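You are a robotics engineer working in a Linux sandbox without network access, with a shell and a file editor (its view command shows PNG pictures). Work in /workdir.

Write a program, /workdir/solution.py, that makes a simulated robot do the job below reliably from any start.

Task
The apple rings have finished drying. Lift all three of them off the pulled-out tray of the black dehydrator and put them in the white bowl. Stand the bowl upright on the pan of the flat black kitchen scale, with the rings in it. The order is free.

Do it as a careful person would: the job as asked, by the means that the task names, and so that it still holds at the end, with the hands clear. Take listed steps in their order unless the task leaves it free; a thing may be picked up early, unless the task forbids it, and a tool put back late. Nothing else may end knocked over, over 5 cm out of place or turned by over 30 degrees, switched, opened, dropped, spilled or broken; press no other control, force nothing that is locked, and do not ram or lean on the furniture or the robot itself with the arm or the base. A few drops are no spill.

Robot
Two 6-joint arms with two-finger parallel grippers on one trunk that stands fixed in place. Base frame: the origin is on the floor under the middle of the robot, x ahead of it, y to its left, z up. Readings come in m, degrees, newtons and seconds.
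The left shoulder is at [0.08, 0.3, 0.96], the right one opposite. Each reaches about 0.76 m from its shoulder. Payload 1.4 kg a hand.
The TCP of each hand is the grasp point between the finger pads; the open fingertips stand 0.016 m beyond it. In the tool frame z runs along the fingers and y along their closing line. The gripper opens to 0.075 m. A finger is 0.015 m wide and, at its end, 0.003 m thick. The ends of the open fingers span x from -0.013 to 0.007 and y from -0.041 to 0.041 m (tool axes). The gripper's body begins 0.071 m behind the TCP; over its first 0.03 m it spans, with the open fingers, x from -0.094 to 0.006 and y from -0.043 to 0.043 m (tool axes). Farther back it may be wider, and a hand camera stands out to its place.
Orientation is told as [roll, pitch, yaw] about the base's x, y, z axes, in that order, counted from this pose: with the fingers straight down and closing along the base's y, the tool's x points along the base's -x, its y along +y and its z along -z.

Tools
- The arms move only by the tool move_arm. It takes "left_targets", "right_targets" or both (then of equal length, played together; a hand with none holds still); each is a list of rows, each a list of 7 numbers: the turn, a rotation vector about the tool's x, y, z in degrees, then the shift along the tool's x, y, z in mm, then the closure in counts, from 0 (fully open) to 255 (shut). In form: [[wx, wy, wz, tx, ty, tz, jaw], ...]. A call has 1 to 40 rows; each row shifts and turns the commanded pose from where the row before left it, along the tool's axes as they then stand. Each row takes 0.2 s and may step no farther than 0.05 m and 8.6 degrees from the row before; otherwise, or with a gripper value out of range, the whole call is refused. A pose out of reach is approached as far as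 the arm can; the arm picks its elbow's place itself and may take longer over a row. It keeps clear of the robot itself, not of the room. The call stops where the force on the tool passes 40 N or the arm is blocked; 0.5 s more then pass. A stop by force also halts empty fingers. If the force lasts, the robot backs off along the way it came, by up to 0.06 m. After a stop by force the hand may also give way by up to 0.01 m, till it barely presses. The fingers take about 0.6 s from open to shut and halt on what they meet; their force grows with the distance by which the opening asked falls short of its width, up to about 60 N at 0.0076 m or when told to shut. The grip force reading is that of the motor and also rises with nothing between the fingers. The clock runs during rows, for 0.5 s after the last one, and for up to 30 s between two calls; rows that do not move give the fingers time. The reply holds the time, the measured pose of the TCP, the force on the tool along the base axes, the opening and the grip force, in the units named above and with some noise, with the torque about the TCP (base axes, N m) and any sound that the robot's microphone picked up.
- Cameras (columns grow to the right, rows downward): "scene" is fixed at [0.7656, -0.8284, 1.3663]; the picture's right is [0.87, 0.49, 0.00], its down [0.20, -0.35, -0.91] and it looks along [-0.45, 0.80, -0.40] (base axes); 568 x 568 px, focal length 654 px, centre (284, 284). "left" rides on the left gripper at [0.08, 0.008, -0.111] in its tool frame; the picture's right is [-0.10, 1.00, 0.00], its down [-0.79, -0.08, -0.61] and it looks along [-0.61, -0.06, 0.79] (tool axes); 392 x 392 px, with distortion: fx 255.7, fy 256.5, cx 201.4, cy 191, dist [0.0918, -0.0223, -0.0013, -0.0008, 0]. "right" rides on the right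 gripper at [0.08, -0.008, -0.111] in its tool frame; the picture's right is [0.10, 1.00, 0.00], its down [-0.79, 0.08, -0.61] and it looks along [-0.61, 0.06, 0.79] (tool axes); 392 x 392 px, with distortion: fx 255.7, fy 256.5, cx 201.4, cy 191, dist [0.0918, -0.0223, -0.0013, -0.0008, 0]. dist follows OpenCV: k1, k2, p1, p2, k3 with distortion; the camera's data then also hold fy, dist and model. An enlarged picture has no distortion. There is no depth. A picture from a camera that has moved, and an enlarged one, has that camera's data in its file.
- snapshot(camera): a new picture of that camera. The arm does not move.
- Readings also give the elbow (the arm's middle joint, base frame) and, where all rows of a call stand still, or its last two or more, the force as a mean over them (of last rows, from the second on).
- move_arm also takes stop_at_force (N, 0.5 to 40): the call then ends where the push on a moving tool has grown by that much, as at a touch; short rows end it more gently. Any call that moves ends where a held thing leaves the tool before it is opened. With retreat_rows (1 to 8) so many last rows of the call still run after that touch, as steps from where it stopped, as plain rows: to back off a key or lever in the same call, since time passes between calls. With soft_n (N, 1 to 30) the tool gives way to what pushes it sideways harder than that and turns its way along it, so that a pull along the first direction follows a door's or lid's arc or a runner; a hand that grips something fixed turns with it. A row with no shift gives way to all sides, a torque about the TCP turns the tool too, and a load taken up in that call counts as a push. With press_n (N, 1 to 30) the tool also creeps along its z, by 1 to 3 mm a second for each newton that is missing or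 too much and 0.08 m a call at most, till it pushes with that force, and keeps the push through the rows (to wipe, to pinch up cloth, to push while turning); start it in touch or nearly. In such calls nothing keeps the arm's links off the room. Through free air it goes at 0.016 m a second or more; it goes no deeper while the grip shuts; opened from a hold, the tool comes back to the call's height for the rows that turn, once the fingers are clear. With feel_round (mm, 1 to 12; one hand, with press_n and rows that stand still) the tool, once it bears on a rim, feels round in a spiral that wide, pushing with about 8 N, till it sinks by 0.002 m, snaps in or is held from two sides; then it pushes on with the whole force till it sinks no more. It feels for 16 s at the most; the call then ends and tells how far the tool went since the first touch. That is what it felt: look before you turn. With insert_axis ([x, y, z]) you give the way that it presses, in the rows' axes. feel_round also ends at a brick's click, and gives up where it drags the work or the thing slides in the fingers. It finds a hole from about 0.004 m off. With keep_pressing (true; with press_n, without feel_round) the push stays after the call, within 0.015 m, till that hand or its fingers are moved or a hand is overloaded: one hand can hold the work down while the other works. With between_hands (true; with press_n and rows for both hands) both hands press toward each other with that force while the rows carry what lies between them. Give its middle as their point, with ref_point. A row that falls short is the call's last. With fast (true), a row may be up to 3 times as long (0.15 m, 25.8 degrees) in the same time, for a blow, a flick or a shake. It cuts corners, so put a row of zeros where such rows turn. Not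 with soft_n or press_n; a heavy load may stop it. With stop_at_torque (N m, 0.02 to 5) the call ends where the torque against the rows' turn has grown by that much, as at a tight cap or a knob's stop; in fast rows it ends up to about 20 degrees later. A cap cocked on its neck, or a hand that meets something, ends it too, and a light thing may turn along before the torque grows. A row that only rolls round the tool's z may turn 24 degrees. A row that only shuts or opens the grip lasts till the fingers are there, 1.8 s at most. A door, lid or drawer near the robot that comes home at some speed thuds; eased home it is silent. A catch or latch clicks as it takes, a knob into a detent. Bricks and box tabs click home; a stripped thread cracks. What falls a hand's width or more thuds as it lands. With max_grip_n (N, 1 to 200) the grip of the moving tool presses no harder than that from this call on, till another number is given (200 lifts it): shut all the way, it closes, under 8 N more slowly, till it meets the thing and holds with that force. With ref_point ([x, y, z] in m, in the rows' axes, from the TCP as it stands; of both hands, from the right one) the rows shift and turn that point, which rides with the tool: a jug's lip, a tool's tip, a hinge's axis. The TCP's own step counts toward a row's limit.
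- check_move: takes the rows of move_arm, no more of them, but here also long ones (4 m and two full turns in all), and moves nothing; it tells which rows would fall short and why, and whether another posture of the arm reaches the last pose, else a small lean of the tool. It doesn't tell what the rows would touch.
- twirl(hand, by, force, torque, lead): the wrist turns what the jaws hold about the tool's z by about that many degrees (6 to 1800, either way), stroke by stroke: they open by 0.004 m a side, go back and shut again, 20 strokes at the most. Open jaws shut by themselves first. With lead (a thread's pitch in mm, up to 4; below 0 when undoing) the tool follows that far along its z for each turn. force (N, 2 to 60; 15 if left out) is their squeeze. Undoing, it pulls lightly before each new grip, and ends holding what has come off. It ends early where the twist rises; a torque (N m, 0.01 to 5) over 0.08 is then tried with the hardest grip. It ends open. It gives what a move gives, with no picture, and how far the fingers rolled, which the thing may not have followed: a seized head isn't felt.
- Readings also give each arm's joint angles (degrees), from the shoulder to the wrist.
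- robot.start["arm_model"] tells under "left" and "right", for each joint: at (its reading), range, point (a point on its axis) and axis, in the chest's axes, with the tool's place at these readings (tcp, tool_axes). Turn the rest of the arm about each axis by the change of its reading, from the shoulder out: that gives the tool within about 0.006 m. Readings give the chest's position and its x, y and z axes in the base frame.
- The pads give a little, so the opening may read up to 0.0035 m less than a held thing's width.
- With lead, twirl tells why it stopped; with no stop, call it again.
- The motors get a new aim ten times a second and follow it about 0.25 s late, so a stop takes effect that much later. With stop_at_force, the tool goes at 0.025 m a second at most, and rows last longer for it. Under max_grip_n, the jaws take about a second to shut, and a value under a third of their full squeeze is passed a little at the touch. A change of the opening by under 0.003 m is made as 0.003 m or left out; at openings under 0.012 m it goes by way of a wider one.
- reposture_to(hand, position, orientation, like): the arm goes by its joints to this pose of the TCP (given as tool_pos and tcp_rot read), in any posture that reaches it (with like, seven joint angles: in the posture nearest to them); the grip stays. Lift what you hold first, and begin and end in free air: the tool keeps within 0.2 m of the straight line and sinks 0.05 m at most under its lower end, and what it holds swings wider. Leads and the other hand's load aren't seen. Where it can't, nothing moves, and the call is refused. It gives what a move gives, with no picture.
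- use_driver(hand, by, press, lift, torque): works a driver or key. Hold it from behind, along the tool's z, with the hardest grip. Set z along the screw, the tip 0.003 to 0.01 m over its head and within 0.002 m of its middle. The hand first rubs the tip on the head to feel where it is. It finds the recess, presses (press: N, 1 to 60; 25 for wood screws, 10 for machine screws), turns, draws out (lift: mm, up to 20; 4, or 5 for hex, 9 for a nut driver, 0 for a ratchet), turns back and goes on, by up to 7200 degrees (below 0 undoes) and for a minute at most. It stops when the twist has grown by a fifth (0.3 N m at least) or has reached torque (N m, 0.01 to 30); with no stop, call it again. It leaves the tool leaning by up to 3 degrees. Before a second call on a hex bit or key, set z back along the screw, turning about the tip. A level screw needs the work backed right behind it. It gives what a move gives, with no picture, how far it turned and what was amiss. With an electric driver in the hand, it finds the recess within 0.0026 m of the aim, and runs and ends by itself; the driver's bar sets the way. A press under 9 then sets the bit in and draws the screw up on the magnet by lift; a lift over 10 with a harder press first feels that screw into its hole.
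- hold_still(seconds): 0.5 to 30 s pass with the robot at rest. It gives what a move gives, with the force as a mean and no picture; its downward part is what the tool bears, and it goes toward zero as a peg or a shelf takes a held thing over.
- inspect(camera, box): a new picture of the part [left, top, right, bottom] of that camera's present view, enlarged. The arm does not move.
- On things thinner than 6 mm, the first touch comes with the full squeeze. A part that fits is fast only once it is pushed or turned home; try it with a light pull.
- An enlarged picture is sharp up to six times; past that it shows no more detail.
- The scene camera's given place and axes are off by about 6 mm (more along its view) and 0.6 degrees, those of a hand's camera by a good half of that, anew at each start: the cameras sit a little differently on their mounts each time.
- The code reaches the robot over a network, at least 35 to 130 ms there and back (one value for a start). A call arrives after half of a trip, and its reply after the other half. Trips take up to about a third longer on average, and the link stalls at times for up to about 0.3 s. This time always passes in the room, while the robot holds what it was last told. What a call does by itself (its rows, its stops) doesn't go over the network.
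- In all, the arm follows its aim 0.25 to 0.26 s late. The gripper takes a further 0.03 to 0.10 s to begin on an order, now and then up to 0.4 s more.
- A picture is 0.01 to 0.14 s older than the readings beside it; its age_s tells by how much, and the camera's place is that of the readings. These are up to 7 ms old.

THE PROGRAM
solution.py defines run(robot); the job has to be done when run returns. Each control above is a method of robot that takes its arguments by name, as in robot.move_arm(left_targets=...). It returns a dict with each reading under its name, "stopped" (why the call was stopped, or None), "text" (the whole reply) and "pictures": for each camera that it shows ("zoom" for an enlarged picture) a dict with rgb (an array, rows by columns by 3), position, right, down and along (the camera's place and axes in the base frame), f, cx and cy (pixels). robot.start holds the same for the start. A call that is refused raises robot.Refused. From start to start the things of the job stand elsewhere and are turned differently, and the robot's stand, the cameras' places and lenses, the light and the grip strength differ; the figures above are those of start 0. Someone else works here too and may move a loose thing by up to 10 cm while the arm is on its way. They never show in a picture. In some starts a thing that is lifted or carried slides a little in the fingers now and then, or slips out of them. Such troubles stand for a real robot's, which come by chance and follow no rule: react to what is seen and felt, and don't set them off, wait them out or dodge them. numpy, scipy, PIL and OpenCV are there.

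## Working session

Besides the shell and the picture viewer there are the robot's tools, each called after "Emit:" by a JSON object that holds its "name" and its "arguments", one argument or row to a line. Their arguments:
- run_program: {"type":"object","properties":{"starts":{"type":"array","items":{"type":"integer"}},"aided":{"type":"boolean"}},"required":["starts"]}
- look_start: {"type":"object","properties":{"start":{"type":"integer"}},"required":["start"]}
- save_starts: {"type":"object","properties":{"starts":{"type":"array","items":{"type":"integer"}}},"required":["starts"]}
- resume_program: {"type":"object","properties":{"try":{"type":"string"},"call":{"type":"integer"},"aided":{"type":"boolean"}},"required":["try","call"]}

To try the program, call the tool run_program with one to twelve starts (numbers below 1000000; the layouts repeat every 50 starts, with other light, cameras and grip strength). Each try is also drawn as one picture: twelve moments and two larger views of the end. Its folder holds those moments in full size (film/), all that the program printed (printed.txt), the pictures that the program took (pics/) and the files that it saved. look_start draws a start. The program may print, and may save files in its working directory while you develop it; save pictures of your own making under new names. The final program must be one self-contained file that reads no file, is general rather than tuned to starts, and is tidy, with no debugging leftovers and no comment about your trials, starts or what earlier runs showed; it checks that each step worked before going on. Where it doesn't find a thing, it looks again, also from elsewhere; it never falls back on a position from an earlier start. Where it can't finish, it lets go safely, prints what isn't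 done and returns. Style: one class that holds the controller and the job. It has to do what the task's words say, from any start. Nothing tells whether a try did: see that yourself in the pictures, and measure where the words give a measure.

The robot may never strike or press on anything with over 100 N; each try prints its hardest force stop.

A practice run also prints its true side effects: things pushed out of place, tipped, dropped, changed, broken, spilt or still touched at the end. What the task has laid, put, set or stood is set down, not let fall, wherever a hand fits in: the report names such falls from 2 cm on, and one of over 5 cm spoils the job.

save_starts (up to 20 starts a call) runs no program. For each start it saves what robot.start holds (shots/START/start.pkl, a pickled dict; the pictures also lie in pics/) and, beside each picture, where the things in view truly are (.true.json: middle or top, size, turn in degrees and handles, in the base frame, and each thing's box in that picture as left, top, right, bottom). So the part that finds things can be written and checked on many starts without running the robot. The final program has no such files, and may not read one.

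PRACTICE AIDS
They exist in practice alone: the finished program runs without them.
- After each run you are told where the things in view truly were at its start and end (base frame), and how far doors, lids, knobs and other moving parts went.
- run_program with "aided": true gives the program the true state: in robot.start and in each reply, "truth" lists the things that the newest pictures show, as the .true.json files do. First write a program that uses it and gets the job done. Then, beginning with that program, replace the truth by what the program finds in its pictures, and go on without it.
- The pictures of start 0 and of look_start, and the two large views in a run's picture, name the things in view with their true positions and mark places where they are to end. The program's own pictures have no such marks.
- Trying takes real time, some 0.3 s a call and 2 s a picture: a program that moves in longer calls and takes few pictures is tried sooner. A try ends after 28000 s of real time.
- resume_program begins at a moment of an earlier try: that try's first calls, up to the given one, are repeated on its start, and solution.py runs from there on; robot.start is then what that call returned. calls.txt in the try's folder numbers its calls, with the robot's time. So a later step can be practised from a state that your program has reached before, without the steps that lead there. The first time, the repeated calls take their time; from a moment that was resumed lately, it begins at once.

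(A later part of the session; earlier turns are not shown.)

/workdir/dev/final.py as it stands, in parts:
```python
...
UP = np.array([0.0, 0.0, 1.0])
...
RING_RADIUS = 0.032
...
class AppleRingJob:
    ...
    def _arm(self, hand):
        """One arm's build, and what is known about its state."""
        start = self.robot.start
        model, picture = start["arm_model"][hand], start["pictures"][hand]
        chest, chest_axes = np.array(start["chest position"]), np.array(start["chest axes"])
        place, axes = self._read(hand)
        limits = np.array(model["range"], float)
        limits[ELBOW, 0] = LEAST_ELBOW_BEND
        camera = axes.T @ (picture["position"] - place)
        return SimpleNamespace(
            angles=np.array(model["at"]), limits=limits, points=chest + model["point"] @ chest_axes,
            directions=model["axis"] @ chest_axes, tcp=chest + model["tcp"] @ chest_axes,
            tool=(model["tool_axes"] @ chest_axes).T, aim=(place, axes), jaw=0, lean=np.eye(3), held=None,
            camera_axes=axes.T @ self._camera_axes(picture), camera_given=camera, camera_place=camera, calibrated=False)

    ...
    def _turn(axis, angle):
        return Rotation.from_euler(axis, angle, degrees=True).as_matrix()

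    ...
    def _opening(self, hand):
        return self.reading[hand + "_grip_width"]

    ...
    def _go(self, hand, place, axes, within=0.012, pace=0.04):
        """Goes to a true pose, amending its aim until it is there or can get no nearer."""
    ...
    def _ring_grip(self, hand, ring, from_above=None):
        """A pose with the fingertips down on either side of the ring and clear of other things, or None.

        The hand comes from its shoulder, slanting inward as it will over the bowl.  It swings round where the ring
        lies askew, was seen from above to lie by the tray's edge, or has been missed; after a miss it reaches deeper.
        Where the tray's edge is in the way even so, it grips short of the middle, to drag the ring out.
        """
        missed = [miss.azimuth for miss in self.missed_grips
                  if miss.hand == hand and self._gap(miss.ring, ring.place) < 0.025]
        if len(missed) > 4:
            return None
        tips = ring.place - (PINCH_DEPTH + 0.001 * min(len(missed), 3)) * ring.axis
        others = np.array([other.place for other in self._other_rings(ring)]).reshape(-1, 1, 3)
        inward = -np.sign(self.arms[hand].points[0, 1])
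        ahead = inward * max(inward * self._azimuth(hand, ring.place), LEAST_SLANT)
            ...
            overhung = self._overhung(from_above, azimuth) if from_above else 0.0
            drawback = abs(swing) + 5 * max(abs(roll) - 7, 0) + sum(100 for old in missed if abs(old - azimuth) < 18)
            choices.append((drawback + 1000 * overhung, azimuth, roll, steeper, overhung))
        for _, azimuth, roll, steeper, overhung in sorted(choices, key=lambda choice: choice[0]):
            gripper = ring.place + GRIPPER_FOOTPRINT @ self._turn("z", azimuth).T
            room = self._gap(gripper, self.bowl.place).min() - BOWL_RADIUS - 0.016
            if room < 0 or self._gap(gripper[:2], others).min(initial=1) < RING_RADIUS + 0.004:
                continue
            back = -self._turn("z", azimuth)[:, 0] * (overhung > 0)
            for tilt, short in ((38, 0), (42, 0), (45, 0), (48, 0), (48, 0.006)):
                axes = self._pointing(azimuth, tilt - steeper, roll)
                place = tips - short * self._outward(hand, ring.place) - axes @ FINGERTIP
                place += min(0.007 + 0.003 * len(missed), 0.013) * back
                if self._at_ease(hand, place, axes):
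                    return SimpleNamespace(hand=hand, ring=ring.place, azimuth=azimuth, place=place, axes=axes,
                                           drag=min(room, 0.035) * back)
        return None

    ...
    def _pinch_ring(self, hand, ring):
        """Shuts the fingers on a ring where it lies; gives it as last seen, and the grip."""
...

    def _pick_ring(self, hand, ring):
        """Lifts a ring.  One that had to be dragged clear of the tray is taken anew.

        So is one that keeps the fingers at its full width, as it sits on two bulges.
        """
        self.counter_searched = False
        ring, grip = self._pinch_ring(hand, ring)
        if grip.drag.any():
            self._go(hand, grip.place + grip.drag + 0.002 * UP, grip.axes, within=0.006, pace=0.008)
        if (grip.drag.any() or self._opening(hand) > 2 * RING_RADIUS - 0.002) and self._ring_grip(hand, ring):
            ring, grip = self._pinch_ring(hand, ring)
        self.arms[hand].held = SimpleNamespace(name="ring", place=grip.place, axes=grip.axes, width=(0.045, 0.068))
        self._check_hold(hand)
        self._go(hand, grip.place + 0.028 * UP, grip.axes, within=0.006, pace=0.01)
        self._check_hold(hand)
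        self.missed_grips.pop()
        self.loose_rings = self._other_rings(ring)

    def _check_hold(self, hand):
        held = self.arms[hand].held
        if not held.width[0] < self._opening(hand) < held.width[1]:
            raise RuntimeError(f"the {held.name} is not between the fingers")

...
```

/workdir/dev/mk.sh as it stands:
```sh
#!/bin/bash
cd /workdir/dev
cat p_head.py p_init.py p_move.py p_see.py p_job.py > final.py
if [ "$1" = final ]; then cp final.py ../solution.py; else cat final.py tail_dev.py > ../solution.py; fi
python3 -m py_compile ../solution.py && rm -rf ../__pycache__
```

```bash
cd /workdir/dev; grep -v 'FIND r bowl\|FIND l bowl\|grip l\|299\.\|300\. \|_CLEAR' ../runs/030_start303/trace.txt | cut -c1-170 | head -70
```

```text
0 t480  grip r 75 -> w75.0 F0.1
1 t480 FIND s bowl [ 551.8 -265.4  935.2] s0.82 tilt[-0.2 -1.4] e[-7.2 13.6  7.2];
2 t484 go r [ 486.2 -262.  1080.2] tilt30 n1 err [-4.8 -2.4 -0.3] 0.7deg trail [4.8 2.4 0.3] w75.0
3 t484 _LOOK_FOR_RINGS
5 t486  FIND s ring [537.2 -19.9 936.1] s0.95 tilt[0.9 0.6] e[ 5.2 -4.9 20.1]; ('true', [0.516, -0.173, 0.923], 160)
6 t490  go l [ 471.2   15.3 1047. ] tilt35 n1 err [ 0.6  3.8 -0. ] 0.6deg trail [ 0.5 -3.7  0.8] w75.0
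7 t490  FIND l ring [534.3 -20.6 915.5] s0.61 tilt[-0.7  0. ] e[ 2.3 -5.6 -0.5]; ('true', [0.516, -0.173, 0.923], 160)
7 t490 _BRING_BOWL
8 t492  go l [ 452.6  -88.  1063.2] tilt45 n1 err [-2.3  0.3 -0.4] 0.8deg trail [ 2.9 -4.   1.3] w75.0
9 t492  ROOM None [0.017] [[0.559, -0.279, 0.962]]
11 t495  FIND s scale ('true', [0.53, -0.28, 0.919], 0)
12 t501  go r [ 395.1 -132.4 1073.4] tilt25 n1 err [-8.  -3.5  1.6] 0.9deg trail [ 7.   0.8 -1.7] w75.0
13 t501  FIND r scale ('true', [0.53, -0.28, 0.919], 0)
14 t507  go r [ 434.6 -289.7 1073.4] tilt25 n1 err [5.3 3.1 0.5] 0.7deg trail [ 1.7 -2.3 -2.2] w75.0
15 t507  FIND r scale [ 534.9 -274.5  923.8] s0.62 tilt[ 0.8 -0.3] e[ 4.9  5.5 -4.2];
16 t512  go r [ 501.1 -265.8 1090.1] tilt30 n1 err [-2.2 -4.3  2.1] 0.6deg trail [ 3.8  2.  -4.3] w75.0
18 t512 _HOVER_OVER_BOWL right
19 t512  FIND s bowl [ 551.2 -264.6  934.7] s0.83 tilt[-0.2 -1.5] e[-7.8 14.4  6.7];
21 t517  go r [ 535.4 -255.4 1028.7] tilt34 n2 err [ 1.   1.4 -4.2] 0.4deg trail [ 0.2 -1.1  5.8] w75.0
22 t517 _PICK_RING right
22 t517  grip r 75 -> w75.0 F0.1
23 t520  go r [ 474.9  -42.8 1035. ] tilt30 n1 err [-5.1 -0.7  8.4] 0.7deg trail [ 5.3 -0.4 -2.6] w75.0
24 t520  FIND r ring [536.1  -8.6 915.1] s0.85 tilt[-1.5  0.5] e[ 4.1  6.4 -0.9]; ('true', [0.516, -0.173, 0.923], 160)
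25 t525  go r [ 530.2  -20.9 1035. ] tilt38 n1 err [-36.1 -20.2   1.9] 0.5deg trail [ 5.2 -1.4 -4.5] w75.0
28 t528  go r [530.2 -20.9 974.7] tilt38 n3 err [-2.1 -1.5 -1.9] 0.4deg trail [ 3.8 -1.5 -2.4] w75.0
29 t528  FIND r ring [537.1 -10.5 917.1] s0.84 tilt[ 0.  -1.1] e[5.1 4.5 1.1]; ('true', [0.516, -0.173, 0.923], 160)
30 t532  go r [534.3 -25.  949.7] tilt38 n1 err [-0.2 -0.5 -1.5] 0.2deg trail [ 4.  -1.  -0.8] w75.0
31 t532  FIND r ring [537.4 -12.5 916.9] s0.83 tilt[ 0.3 -0.2] e[5.4 2.5 0.9]; ('true', [0.516, -0.173, 0.923], 160)
32 t537  go r [534.7 -26.  927.7] tilt38 n1 err [-0.4  1.  -1.1] 0.2deg trail [ 4.4 -2.   0.3] w75.0
34 t543  grip r 0 -> w0.0 F39.3
36 t545  go r [527.5 -60.3 929.7] tilt38 n2 err [-1.7 -0.8 -3.1] 0.7deg trail [ 3.1 -6.1  4.6] w0.0
37 t547  grip r 75 -> w75.0 F0.1
40 t550  go r [ 523.4  -62.8 1035. ] tilt37 n3 err [-20.  -11.2  -5.7] 0.7deg trail [ 2.3 -0.3  3.8] w75.0
41 t552  go r [ 479.9  -35.2 1035.1] tilt30 n1 err [-0.5 -1.6  4.9] 0.9deg trail [ 2.8  1.2 -1.1] w75.0
42 t552  FIND r ring ('true', [0.56, -0.281, 0.939], 0) ('true', [0.516, -0.173, 0.923], 160) ('true', [0.544, 0.009, 0.913], 0)
42 t552  !! a ring is not where it was seen
42 t552  grip r 75 -> w75.0 F0.0
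43 t558 _LOOK_FOR_RINGS
44 t558  FIND s ring [527.2  39.6 913.1] s0.69 tilt[-1.1  5.8] e[-16.8  30.6  -2.9]; ('true', [0.516, -0.173, 0.923], 160)
45 t561  go l [ 470.9   60.7 1053.4] tilt30 n1 err [-1.4  0.7 -0.7] 0.7deg trail [ 1.8 -2.4  0.3] w75.0
46 t561  FIND l ring [ 513.3 -157.7  932.5] s0.95 tilt[-0.5 17.1] e[-2.7 15.3  6.5]; ('true', [0.516, -0.173, 0.923], 160)
47 t569 _PICK_RING right
47 t569  grip r 75 -> w75.0 F0.0
48 t571  go r [ 462.  -163.  1055.6] tilt25 n1 err [-7.1  1.8  1.2] 0.8deg trail [ 6.6 -0.6 -1. ] w75.0
49 t571  FIND r ring [ 512.6 -167.9  928.1] s0.96 tilt[-1.4 18.7] e[-3.4  5.1  2.1]; ('true', [0.516, -0.173, 0.923], 160)
53 t584  go r [ 512.4 -139.2 1035. ] tilt40 n4 err [-67.5 -19.8   1.2] 4.9deg trail [ 5.1 -1.7 -1.5] w75.0
56 t587  go r [ 512.4 -139.2  975.4] tilt40 n3 err [-23.8  -7.9  -0.9] 0.3deg trail [ 2.9 -2.7 -2.5] w75.0
57 t587  FIND r ring [ 512.5 -166.5  932.5] s0.97 tilt[ 1.6 17.5] e[-3.5  6.5  6.5]; ('true', [0.516, -0.173, 0.923], 160)
58 t594  go r [ 511.8 -154.9  959.5] tilt40 n1 err [-2.6 -0.8 -0.2] 0.4deg trail [ 5.5 -1.9 -2.3] w75.0
59 t594  FIND r ring [ 513.8 -167.7  933.7] s0.91 tilt[ 1.8 17.7] e[-2.2  5.3  7.7]; ('true', [0.516, -0.173, 0.923], 160)
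65 t603  go r [ 511.4 -162.5  940.6] tilt40 n6 err [0.1 2.2 0.3] 0.5deg trail [  0.1 -19.4  -4.2] w74.7
67 t605  grip r 0 -> w59.6 F3.0
69 t608  go r [ 505.1 -157.1  942.6] tilt40 n2 err [-0.4 -4.8 -1. ] 1.1deg trail [-0.6 -2.5 -2.8] w57.8
70 t609  grip r 75 -> w74.7 F0.0
72 t612  go r [ 503.6 -161.  1035. ] tilt41 n2 err [-57.9 -17.2  -1.7] 4.6deg trail [ 1.4 -1.9  4. ] w74.7
73 t615  go r [ 468.1 -176.5 1053.1] tilt25 n1 err [-1.5  0.1  7.8] 1.7deg trail [ 2.8 -1.9 -3.8] w74.7
74 t615  FIND r ring [ 502.  -173.6  928.3] s0.96 tilt[-1.2 19.4] e[-2.   1.4  2.3]; ('true', [0.504, -0.175, 0.923], 160)
75 t623  go r [ 498.9 -142.5 1035. ] tilt40 n1 err [-57.4 -21.4  -1.9] 4.3deg trail [ 3.6 -0.4 -1.9] w74.7
81 t629  go r [ 498.9 -142.5  974.5] tilt40 n6 err [-15.4  -4.9   0.7] 0.2deg trail [ 4.7 -0.9  3.3] w74.7
82 t629  FIND r ring [ 500.7 -166.3  934. ] s0.95 tilt[ 1.6 18. ] e[-3.3  8.7  8. ]; ('true', [0.504, -0.175, 0.923], 160)
84 t638  go r [ 483.5 -147.4 1035. ] tilt40 n2 err [-41.9 -14.5  -1.5] 4.8deg trail [-0.5 -1.7  3.5] w74.7
85 t640  go r [ 492.6 -157.9 1035. ] tilt42 n1 err [-5.1 -0.2  5.2] 1.3deg trail [ 4.7 -1.5 -1.7] w74.7
86 t642  go r [ 492.6 -157.9  959.8] tilt42 n1 err [1.3 2.2 2.5] 0.4deg trail [ 3.4 -3.7 -4.1] w74.7
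87 t642  FIND r ring [ 502.3 -172.5  932.8] s0.95 tilt[ 1.4 19.1] e[-1.7  2.5  6.8]; ('true', [0.504, -0.175, 0.923], 160)
93 t656  go r [ 499.4 -163.2  938.6] tilt41 n6 err [-0.4  1.3  2.8] 0.3deg trail [ 10.4 -14.4 -11.8] w74.5
95 t658  grip r 0 -> w57.1 F5.1
97 t660  go r [ 499.4 -163.2  966.6] tilt41 n2 err [ 2.4 -3.6  1.9] 0.5deg trail [ 2.3 -0.8 -3.7] w57.6
97 t660 _PUT_RING right
98 t660  FIND s bowl [ 552.6 -267.9  936.6] s0.79 tilt[ 0.1 -1.1] e[-6.4 12.1  8.6];
98 t660  SHIFT 1.3 at [-258.7  573.4  107. ] [[0.559, -0.28, 0.962]]
```

```bash
cd /workdir/dev; python3 - <<'E'
s=open('p_job.py').read()
s=s.replace('''        Where the tray's edge is in the way even so, it grips short of the middle, to drag the ring out.
''','''        A ring that may reach in under the tray's edge is to be drawn back before it is lifted.
''')
s=s.replace('''            back = -self._turn("z", azimuth)[:, 0] * (overhung > 0)
''','''            back = -min(room, 0.02) * (overhung > 0) * self._turn("z", azimuth)[:, 0]
''')
s=s.replace('''                place += min(0.007 + 0.003 * len(missed), 0.013) * back
''','')
s=s.replace('''                    return SimpleNamespace(hand=hand, ring=ring.place, azimuth=azimuth, place=place, axes=axes,
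                                           drag=min(room, 0.035) * back)
''','''                    return SimpleNamespace(
                        hand=hand, ring=ring.place, azimuth=azimuth, place=place, axes=axes, back=back)
''')
a=s.index('    def _pick_ring(self'); b=s.index('        self.missed_grips.pop()')
s=s[:a]+'''    def _pick_ring(self, hand, ring):
        """Lifts a ring.  One that keeps the fingers at its full width sits on two bulges, so it is taken anew."""
        self.counter_searched = False
        ring, grip = self._pinch_ring(hand, ring)
        if self._opening(hand) > 2 * RING_RADIUS - 0.002 and self._ring_grip(hand, ring):
            ring, grip = self._pinch_ring(hand, ring)
        place = grip.place + grip.back
        self.arms[hand].held = SimpleNamespace(name="ring", place=place, axes=grip.axes, width=(0.045, 0.068))
        self._check_hold(hand)
        if grip.back.any():
            self._go(hand, place + 0.003 * UP, grip.axes, within=0.006, pace=0.008)
        self._go(hand, place + 0.028 * UP, grip.axes, within=0.006, pace=0.01)
        self._check_hold(hand)
'''+s[b:]
open('p_job.py','w').write(s)
E
./mk.sh; awk 'length>120' final.py; diff bak5/p_job.py p_job.py
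```

```text
13,14c13,14
<     def _see(self, view, model, near=None, within=0.14):
<         fits = self._find(view, model, near, within)
---
>     def _see(self, view, model, near=None, within=0.14, slope=0.0):
>         fits = self._find(view, model, near, within, slope)
57a58
>         self.bowl_gauged_by = None
71,72c72,73
<     def _see_loose_rings(self, view, near, within):
<         rings = self._see(view, self.models.ring, near, within)
---
>     def _see_loose_rings(self, view, near, within, slope=0.0):
>         rings = self._see(view, self.models.ring, near, within, slope)
97c98
<         entry = view.origin + sight * ((mouth - view.origin) @ bowl.axis) / (sight @ bowl.axis)
---
>         entry = view.origin + sight * max((mouth - view.origin) @ bowl.axis / (sight @ bowl.axis), 0)
134a136
>         A ring that may reach in under the tray's edge is to be drawn back before it is lifted.
148a151
>             overhung = self._overhung(from_above, azimuth) if from_above else 0.0
150,152c153,154
<             drawback += 180 * self._overhung(from_above, azimuth) if from_above else 0
<             choices.append((drawback, azimuth, roll, steeper))
<         for _, azimuth, roll, steeper in sorted(choices, key=lambda choice: choice[0]):
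---
>             choices.append((drawback + 1000 * overhung, azimuth, roll, steeper, overhung))
>         for _, azimuth, roll, steeper, overhung in sorted(choices, key=lambda choice: choice[0]):
154,156c156,157
<             if self._gap(gripper, self.bowl.place).min() < BOWL_RADIUS + 0.016:
<                 continue
<             if self._gap(gripper[:2], others).min(initial=1) < RING_RADIUS + 0.004:
---
>             room = self._gap(gripper, self.bowl.place).min() - BOWL_RADIUS - 0.016
>             if room < 0 or self._gap(gripper[:2], others).min(initial=1) < RING_RADIUS + 0.004:
157a159
>             back = -min(room, 0.02) * (overhung > 0) * self._turn("z", azimuth)[:, 0]
162c164,165
<                     return SimpleNamespace(hand=hand, ring=ring.place, azimuth=azimuth, place=place, axes=axes)
---
>                     return SimpleNamespace(
>                         hand=hand, ring=ring.place, azimuth=azimuth, place=place, axes=axes, back=back)
195c198
<             found = self._see_loose_rings(self._snapshot(hand), ring.place, 0.14)
---
>             found = self._see_loose_rings(self._snapshot(hand), ring.place, 0.14, ring.pose[3:5])
222c225,226
<         self.arms[hand].held = SimpleNamespace(name="ring", place=grip.place, axes=grip.axes, width=(0.045, 0.068))
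---
>         place = grip.place + grip.back
>         self.arms[hand].held = SimpleNamespace(name="ring", place=place, axes=grip.axes, width=(0.045, 0.068))
224c228,230
<         self._go(hand, grip.place + 0.028 * UP, grip.axes, within=0.006, pace=0.01)
---
>         if grip.back.any():
>             self._go(hand, place + 0.003 * UP, grip.axes, within=0.006, pace=0.008)
>         self._go(hand, place + 0.028 * UP, grip.axes, within=0.006, pace=0.01)
258c264
<                 self.bowl_from_afar = from_afar
---
>                 self.bowl_from_afar, self.bowl_gauged_by = from_afar, hand
474c480
<                 if self.bowl.view.camera != hand:
---
>                 if self.bowl_gauged_by != hand:
```

Emit:
{"name": "resume_program", "arguments": {
  "try": "029_start303",
  "call": 263,
  "aided": true
}}

```text
start 303: the program ran to its end; ended at 663 s after 105 calls; force stops 0; side effects: none; picture: runs/031_start303/film.png
truly, at the start (base frame, m): apple ring middle [0.54, 0.195, 0.931], turned -90.0 degrees; apple ring middle [0.54, 0.3, 0.931], turned -90.0 degrees; apple ring middle [0.525, 0.11, 0.931], turned -90.0 degrees; used dish middle [0.481, -0.1, 0.944], turned 7.0 degrees; kitchen scale pan top [0.548, -0.28, 0.928], turned -90.0 degrees; kitchen scale tare button middle [0.444, -0.335, 0.929], slid to -0.0 (shut 0.0, open 0.002); kitchen scale middle [0.53, -0.28, 0.919], turned -90.0 degrees; top left unit drawer middle [0.608, 0.43, 0.781], slid to 0.0 (shut 0.0, open 0.475); bottom drying tray middle [0.657, 0.2, 0.931], turned -180.0 degrees; second left unit drawer middle [0.608, 0.43, 0.637], slid to -0.0 (shut 0.0, open 0.475); right middle cupboard door middle [0.409, -0.495, 0.511], turned to 0.0 degrees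 (shut 0.0, open 108.0)
truly, at the end (base frame, m): apple ring middle [0.554, -0.275, 0.951], turned 106.0 degrees; apple ring middle [0.561, -0.28, 0.945], turned -157.0 degrees; used dish middle [0.559, -0.279, 0.962], turned -20.0 degrees; kitchen scale pan top [0.548, -0.28, 0.928], turned -90.0 degrees; kitchen scale tare button middle [0.444, -0.335, 0.929], slid to -0.0 (shut 0.0, open 0.002); kitchen scale middle [0.53, -0.28, 0.919], turned -90.0 degrees; bottom drying tray middle [0.659, 0.202, 0.931], turned 180.0 degrees; dehydrator door middle [0.697, 0.2, 1.243], turned to 192.0 degrees (shut 0.0, open 192.0)
truly, parts that move: kitchen scale tare button slides from 0 (shut) to 2 (open) mm: -0 at the start, -0 to -0 on the way, -0 at the end; top left unit drawer slides from 0 (shut) to 475 (open) mm: 0 at the start, 0 to 0 on the way, 0 at the end; second left unit drawer slides from 0 (shut) to 475 (open) mm: -0 at the start, -0 to -0 on the way, -0 at the end; right middle cupboard door turns from 0 (shut) to 108 (open) degrees: 0 at the start, 0 to 0 on the way, 0 at the end; dehydrator door turns from 0 (shut) to 192 (open) degrees: 192 at the start, 192 to 192 on the way, 192 at the end
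resumed with ['stopped', 'text', 'time', 'chest position', 'chest axes', 'truth', 'pictures', 'arm_model'] []
calls 102 pics 30 t 663.2 cal [True, True]
```

Emit:
{"name": "resume_program", "arguments": {
  "try": "027_start281",
  "call": 176,
  "aided": true
}}

```text
start 281: the program ran to its end; ended at 612 s after 152 calls; force stops 0; side effects: none; picture: runs/032_start281/film.png
truly, at the start (base frame, m): apple ring middle [0.54, 0.195, 0.931], turned -90.0 degrees; apple ring middle [0.54, 0.3, 0.931], turned -90.0 degrees; apple ring middle [0.525, 0.11, 0.931], turned -90.0 degrees; used dish middle [0.532, -0.102, 0.944], turned -3.0 degrees; kitchen scale pan top [0.548, -0.28, 0.928], turned -90.0 degrees; kitchen scale tare button middle [0.444, -0.335, 0.929], slid to -0.0 (shut 0.0, open 0.002); kitchen scale middle [0.53, -0.28, 0.919], turned -90.0 degrees; top left unit drawer middle [0.608, 0.43, 0.781], slid to 0.0 (shut 0.0, open 0.475); bottom drying tray middle [0.657, 0.2, 0.931], turned -180.0 degrees; second left unit drawer middle [0.608, 0.43, 0.637], slid to -0.0 (shut 0.0, open 0.475); right middle cupboard door middle [0.409, -0.495, 0.511], turned to 0.0 degrees (shut 0.0, open 108.0)
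truly, at the end (base frame, m): apple ring middle [0.548, -0.276, 0.951], turned 26.0 degrees; used dish middle [0.55, -0.279, 0.962], turned -26.0 degrees; kitchen scale tare button middle [0.444, -0.335, 0.929], slid to -0.0 (shut 0.0, open 0.002); kitchen scale middle [0.53, -0.28, 0.919], turned -90.0 degrees; bottom drying tray middle [0.659, 0.205, 0.931], turned 179.0 degrees; top left unit drawer middle [0.608, 0.43, 0.781], slid to 0.0 (shut 0.0, open 0.475)
truly, parts that move: kitchen scale tare button slides from 0 (shut) to 2 (open) mm: -0 at the start, -0 to -0 on the way, -0 at the end; top left unit drawer slides from 0 (shut) to 475 (open) mm: 0 at the start, 0 to 0 on the way, 0 at the end; second left unit drawer slides from 0 (shut) to 475 (open) mm: -0 at the start, -0 to -0 on the way, -0 at the end; right middle cupboard door turns from 0 (shut) to 108 (open) degrees: 0 at the start, 0 to 0 on the way, 0 at the end; dehydrator door turns from 0 (shut) to 192 (open) degrees: 192 at the start, 192 to 192 on the way, 192 at the end; dehydrator timer dial turns from 0 (shut) to 270 (open) degrees: 0 at the start, 0 to 0 on the way, 0 at the end
resumed with ['stopped', 'text', 'time', 'chest position', 'chest axes', 'truth', 'pictures', 'arm_model'] []
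Trying again, as the fingers did not come down round the ring.
Trying again, as the fingers did not come down round the ring.
Not sure: no ring lies about, but only 2 were seen to go into the bowl.
calls 149 pics 52 t 612.2 cal [True, True]
```

Emit:
{"name": "resume_program", "arguments": {
  "try": "026_start275",
  "call": 162,
  "aided": true
}}

```text
start 275: the program ran to its end; ended at 494 s after 94 calls; force stops 0; side effects: none; picture: runs/033_start275/film.png
truly, at the start (base frame, m): apple ring middle [0.59, 0.195, 0.931], turned -90.0 degrees; apple ring middle [0.59, 0.3, 0.931], turned -90.0 degrees; apple ring middle [0.575, 0.11, 0.931], turned -90.0 degrees; used dish middle [0.487, -0.104, 0.944], turned -1.0 degrees; kitchen scale pan top [0.598, -0.28, 0.928], turned -90.0 degrees; kitchen scale tare button middle [0.494, -0.335, 0.929], slid to -0.0 (shut 0.0, open 0.002); kitchen scale middle [0.58, -0.28, 0.919], turned -90.0 degrees; top left unit drawer middle [0.658, 0.43, 0.781], slid to 0.0 (shut 0.0, open 0.475); bottom drying tray middle [0.707, 0.2, 0.931], turned -180.0 degrees; right middle cupboard door middle [0.459, -0.495, 0.511], turned to 0.0 degrees (shut 0.0, open 108.0)
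truly, at the end (base frame, m): apple ring middle [0.605, -0.291, 0.945], turned -143.0 degrees; apple ring middle [0.606, -0.284, 0.951], turned -63.0 degrees; used dish middle [0.602, -0.287, 0.962], turned -26.0 degrees; kitchen scale tare button middle [0.494, -0.335, 0.929], slid to -0.0 (shut 0.0, open 0.002); kitchen scale middle [0.58, -0.28, 0.919], turned -90.0 degrees; bottom drying tray middle [0.707, 0.2, 0.931], turned -180.0 degrees
truly, parts that move: kitchen scale tare button slides from 0 (shut) to 2 (open) mm: -0 at the start, -0 to -0 on the way, -0 at the end; top left unit drawer slides from 0 (shut) to 475 (open) mm: 0 at the start, 0 to 0 on the way, 0 at the end; right middle cupboard door turns from 0 (shut) to 108 (open) degrees: 0 at the start, 0 to 0 on the way, 0 at the end; dehydrator door turns from 0 (shut) to 192 (open) degrees: 192 at the start, 192 to 192 on the way, 192 at the end; second left unit drawer slides from 0 (shut) to 475 (open) mm: -0 at the start, -0 to -0 on the way, -0 at the end; left middle cupboard door turns from 0 (shut) to 108 (open) degrees: 0 at the start, 0 to 0 on the way, 0 at the end
resumed with ['stopped', 'text', 'time', 'chest position', 'chest axes', 'truth', 'pictures', 'arm_model'] []
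Trying again, as a ring is not where it was seen.
Not sure: no ring lies about, but only 2 were seen to go into the bowl.
calls 91 pics 38 t 493.6 cal [True, True]
```

```bash
cd /workdir/dev; mkdir -p bak6; cp p_*.py tail_dev.py bak6/; grep -n '^MESS' tail_dev.py; ./mk.sh; wc -l final.py ../solution.py
```

```text
83:MESS = False
  1160 final.py
  1260 ../solution.py
  2420 total
```

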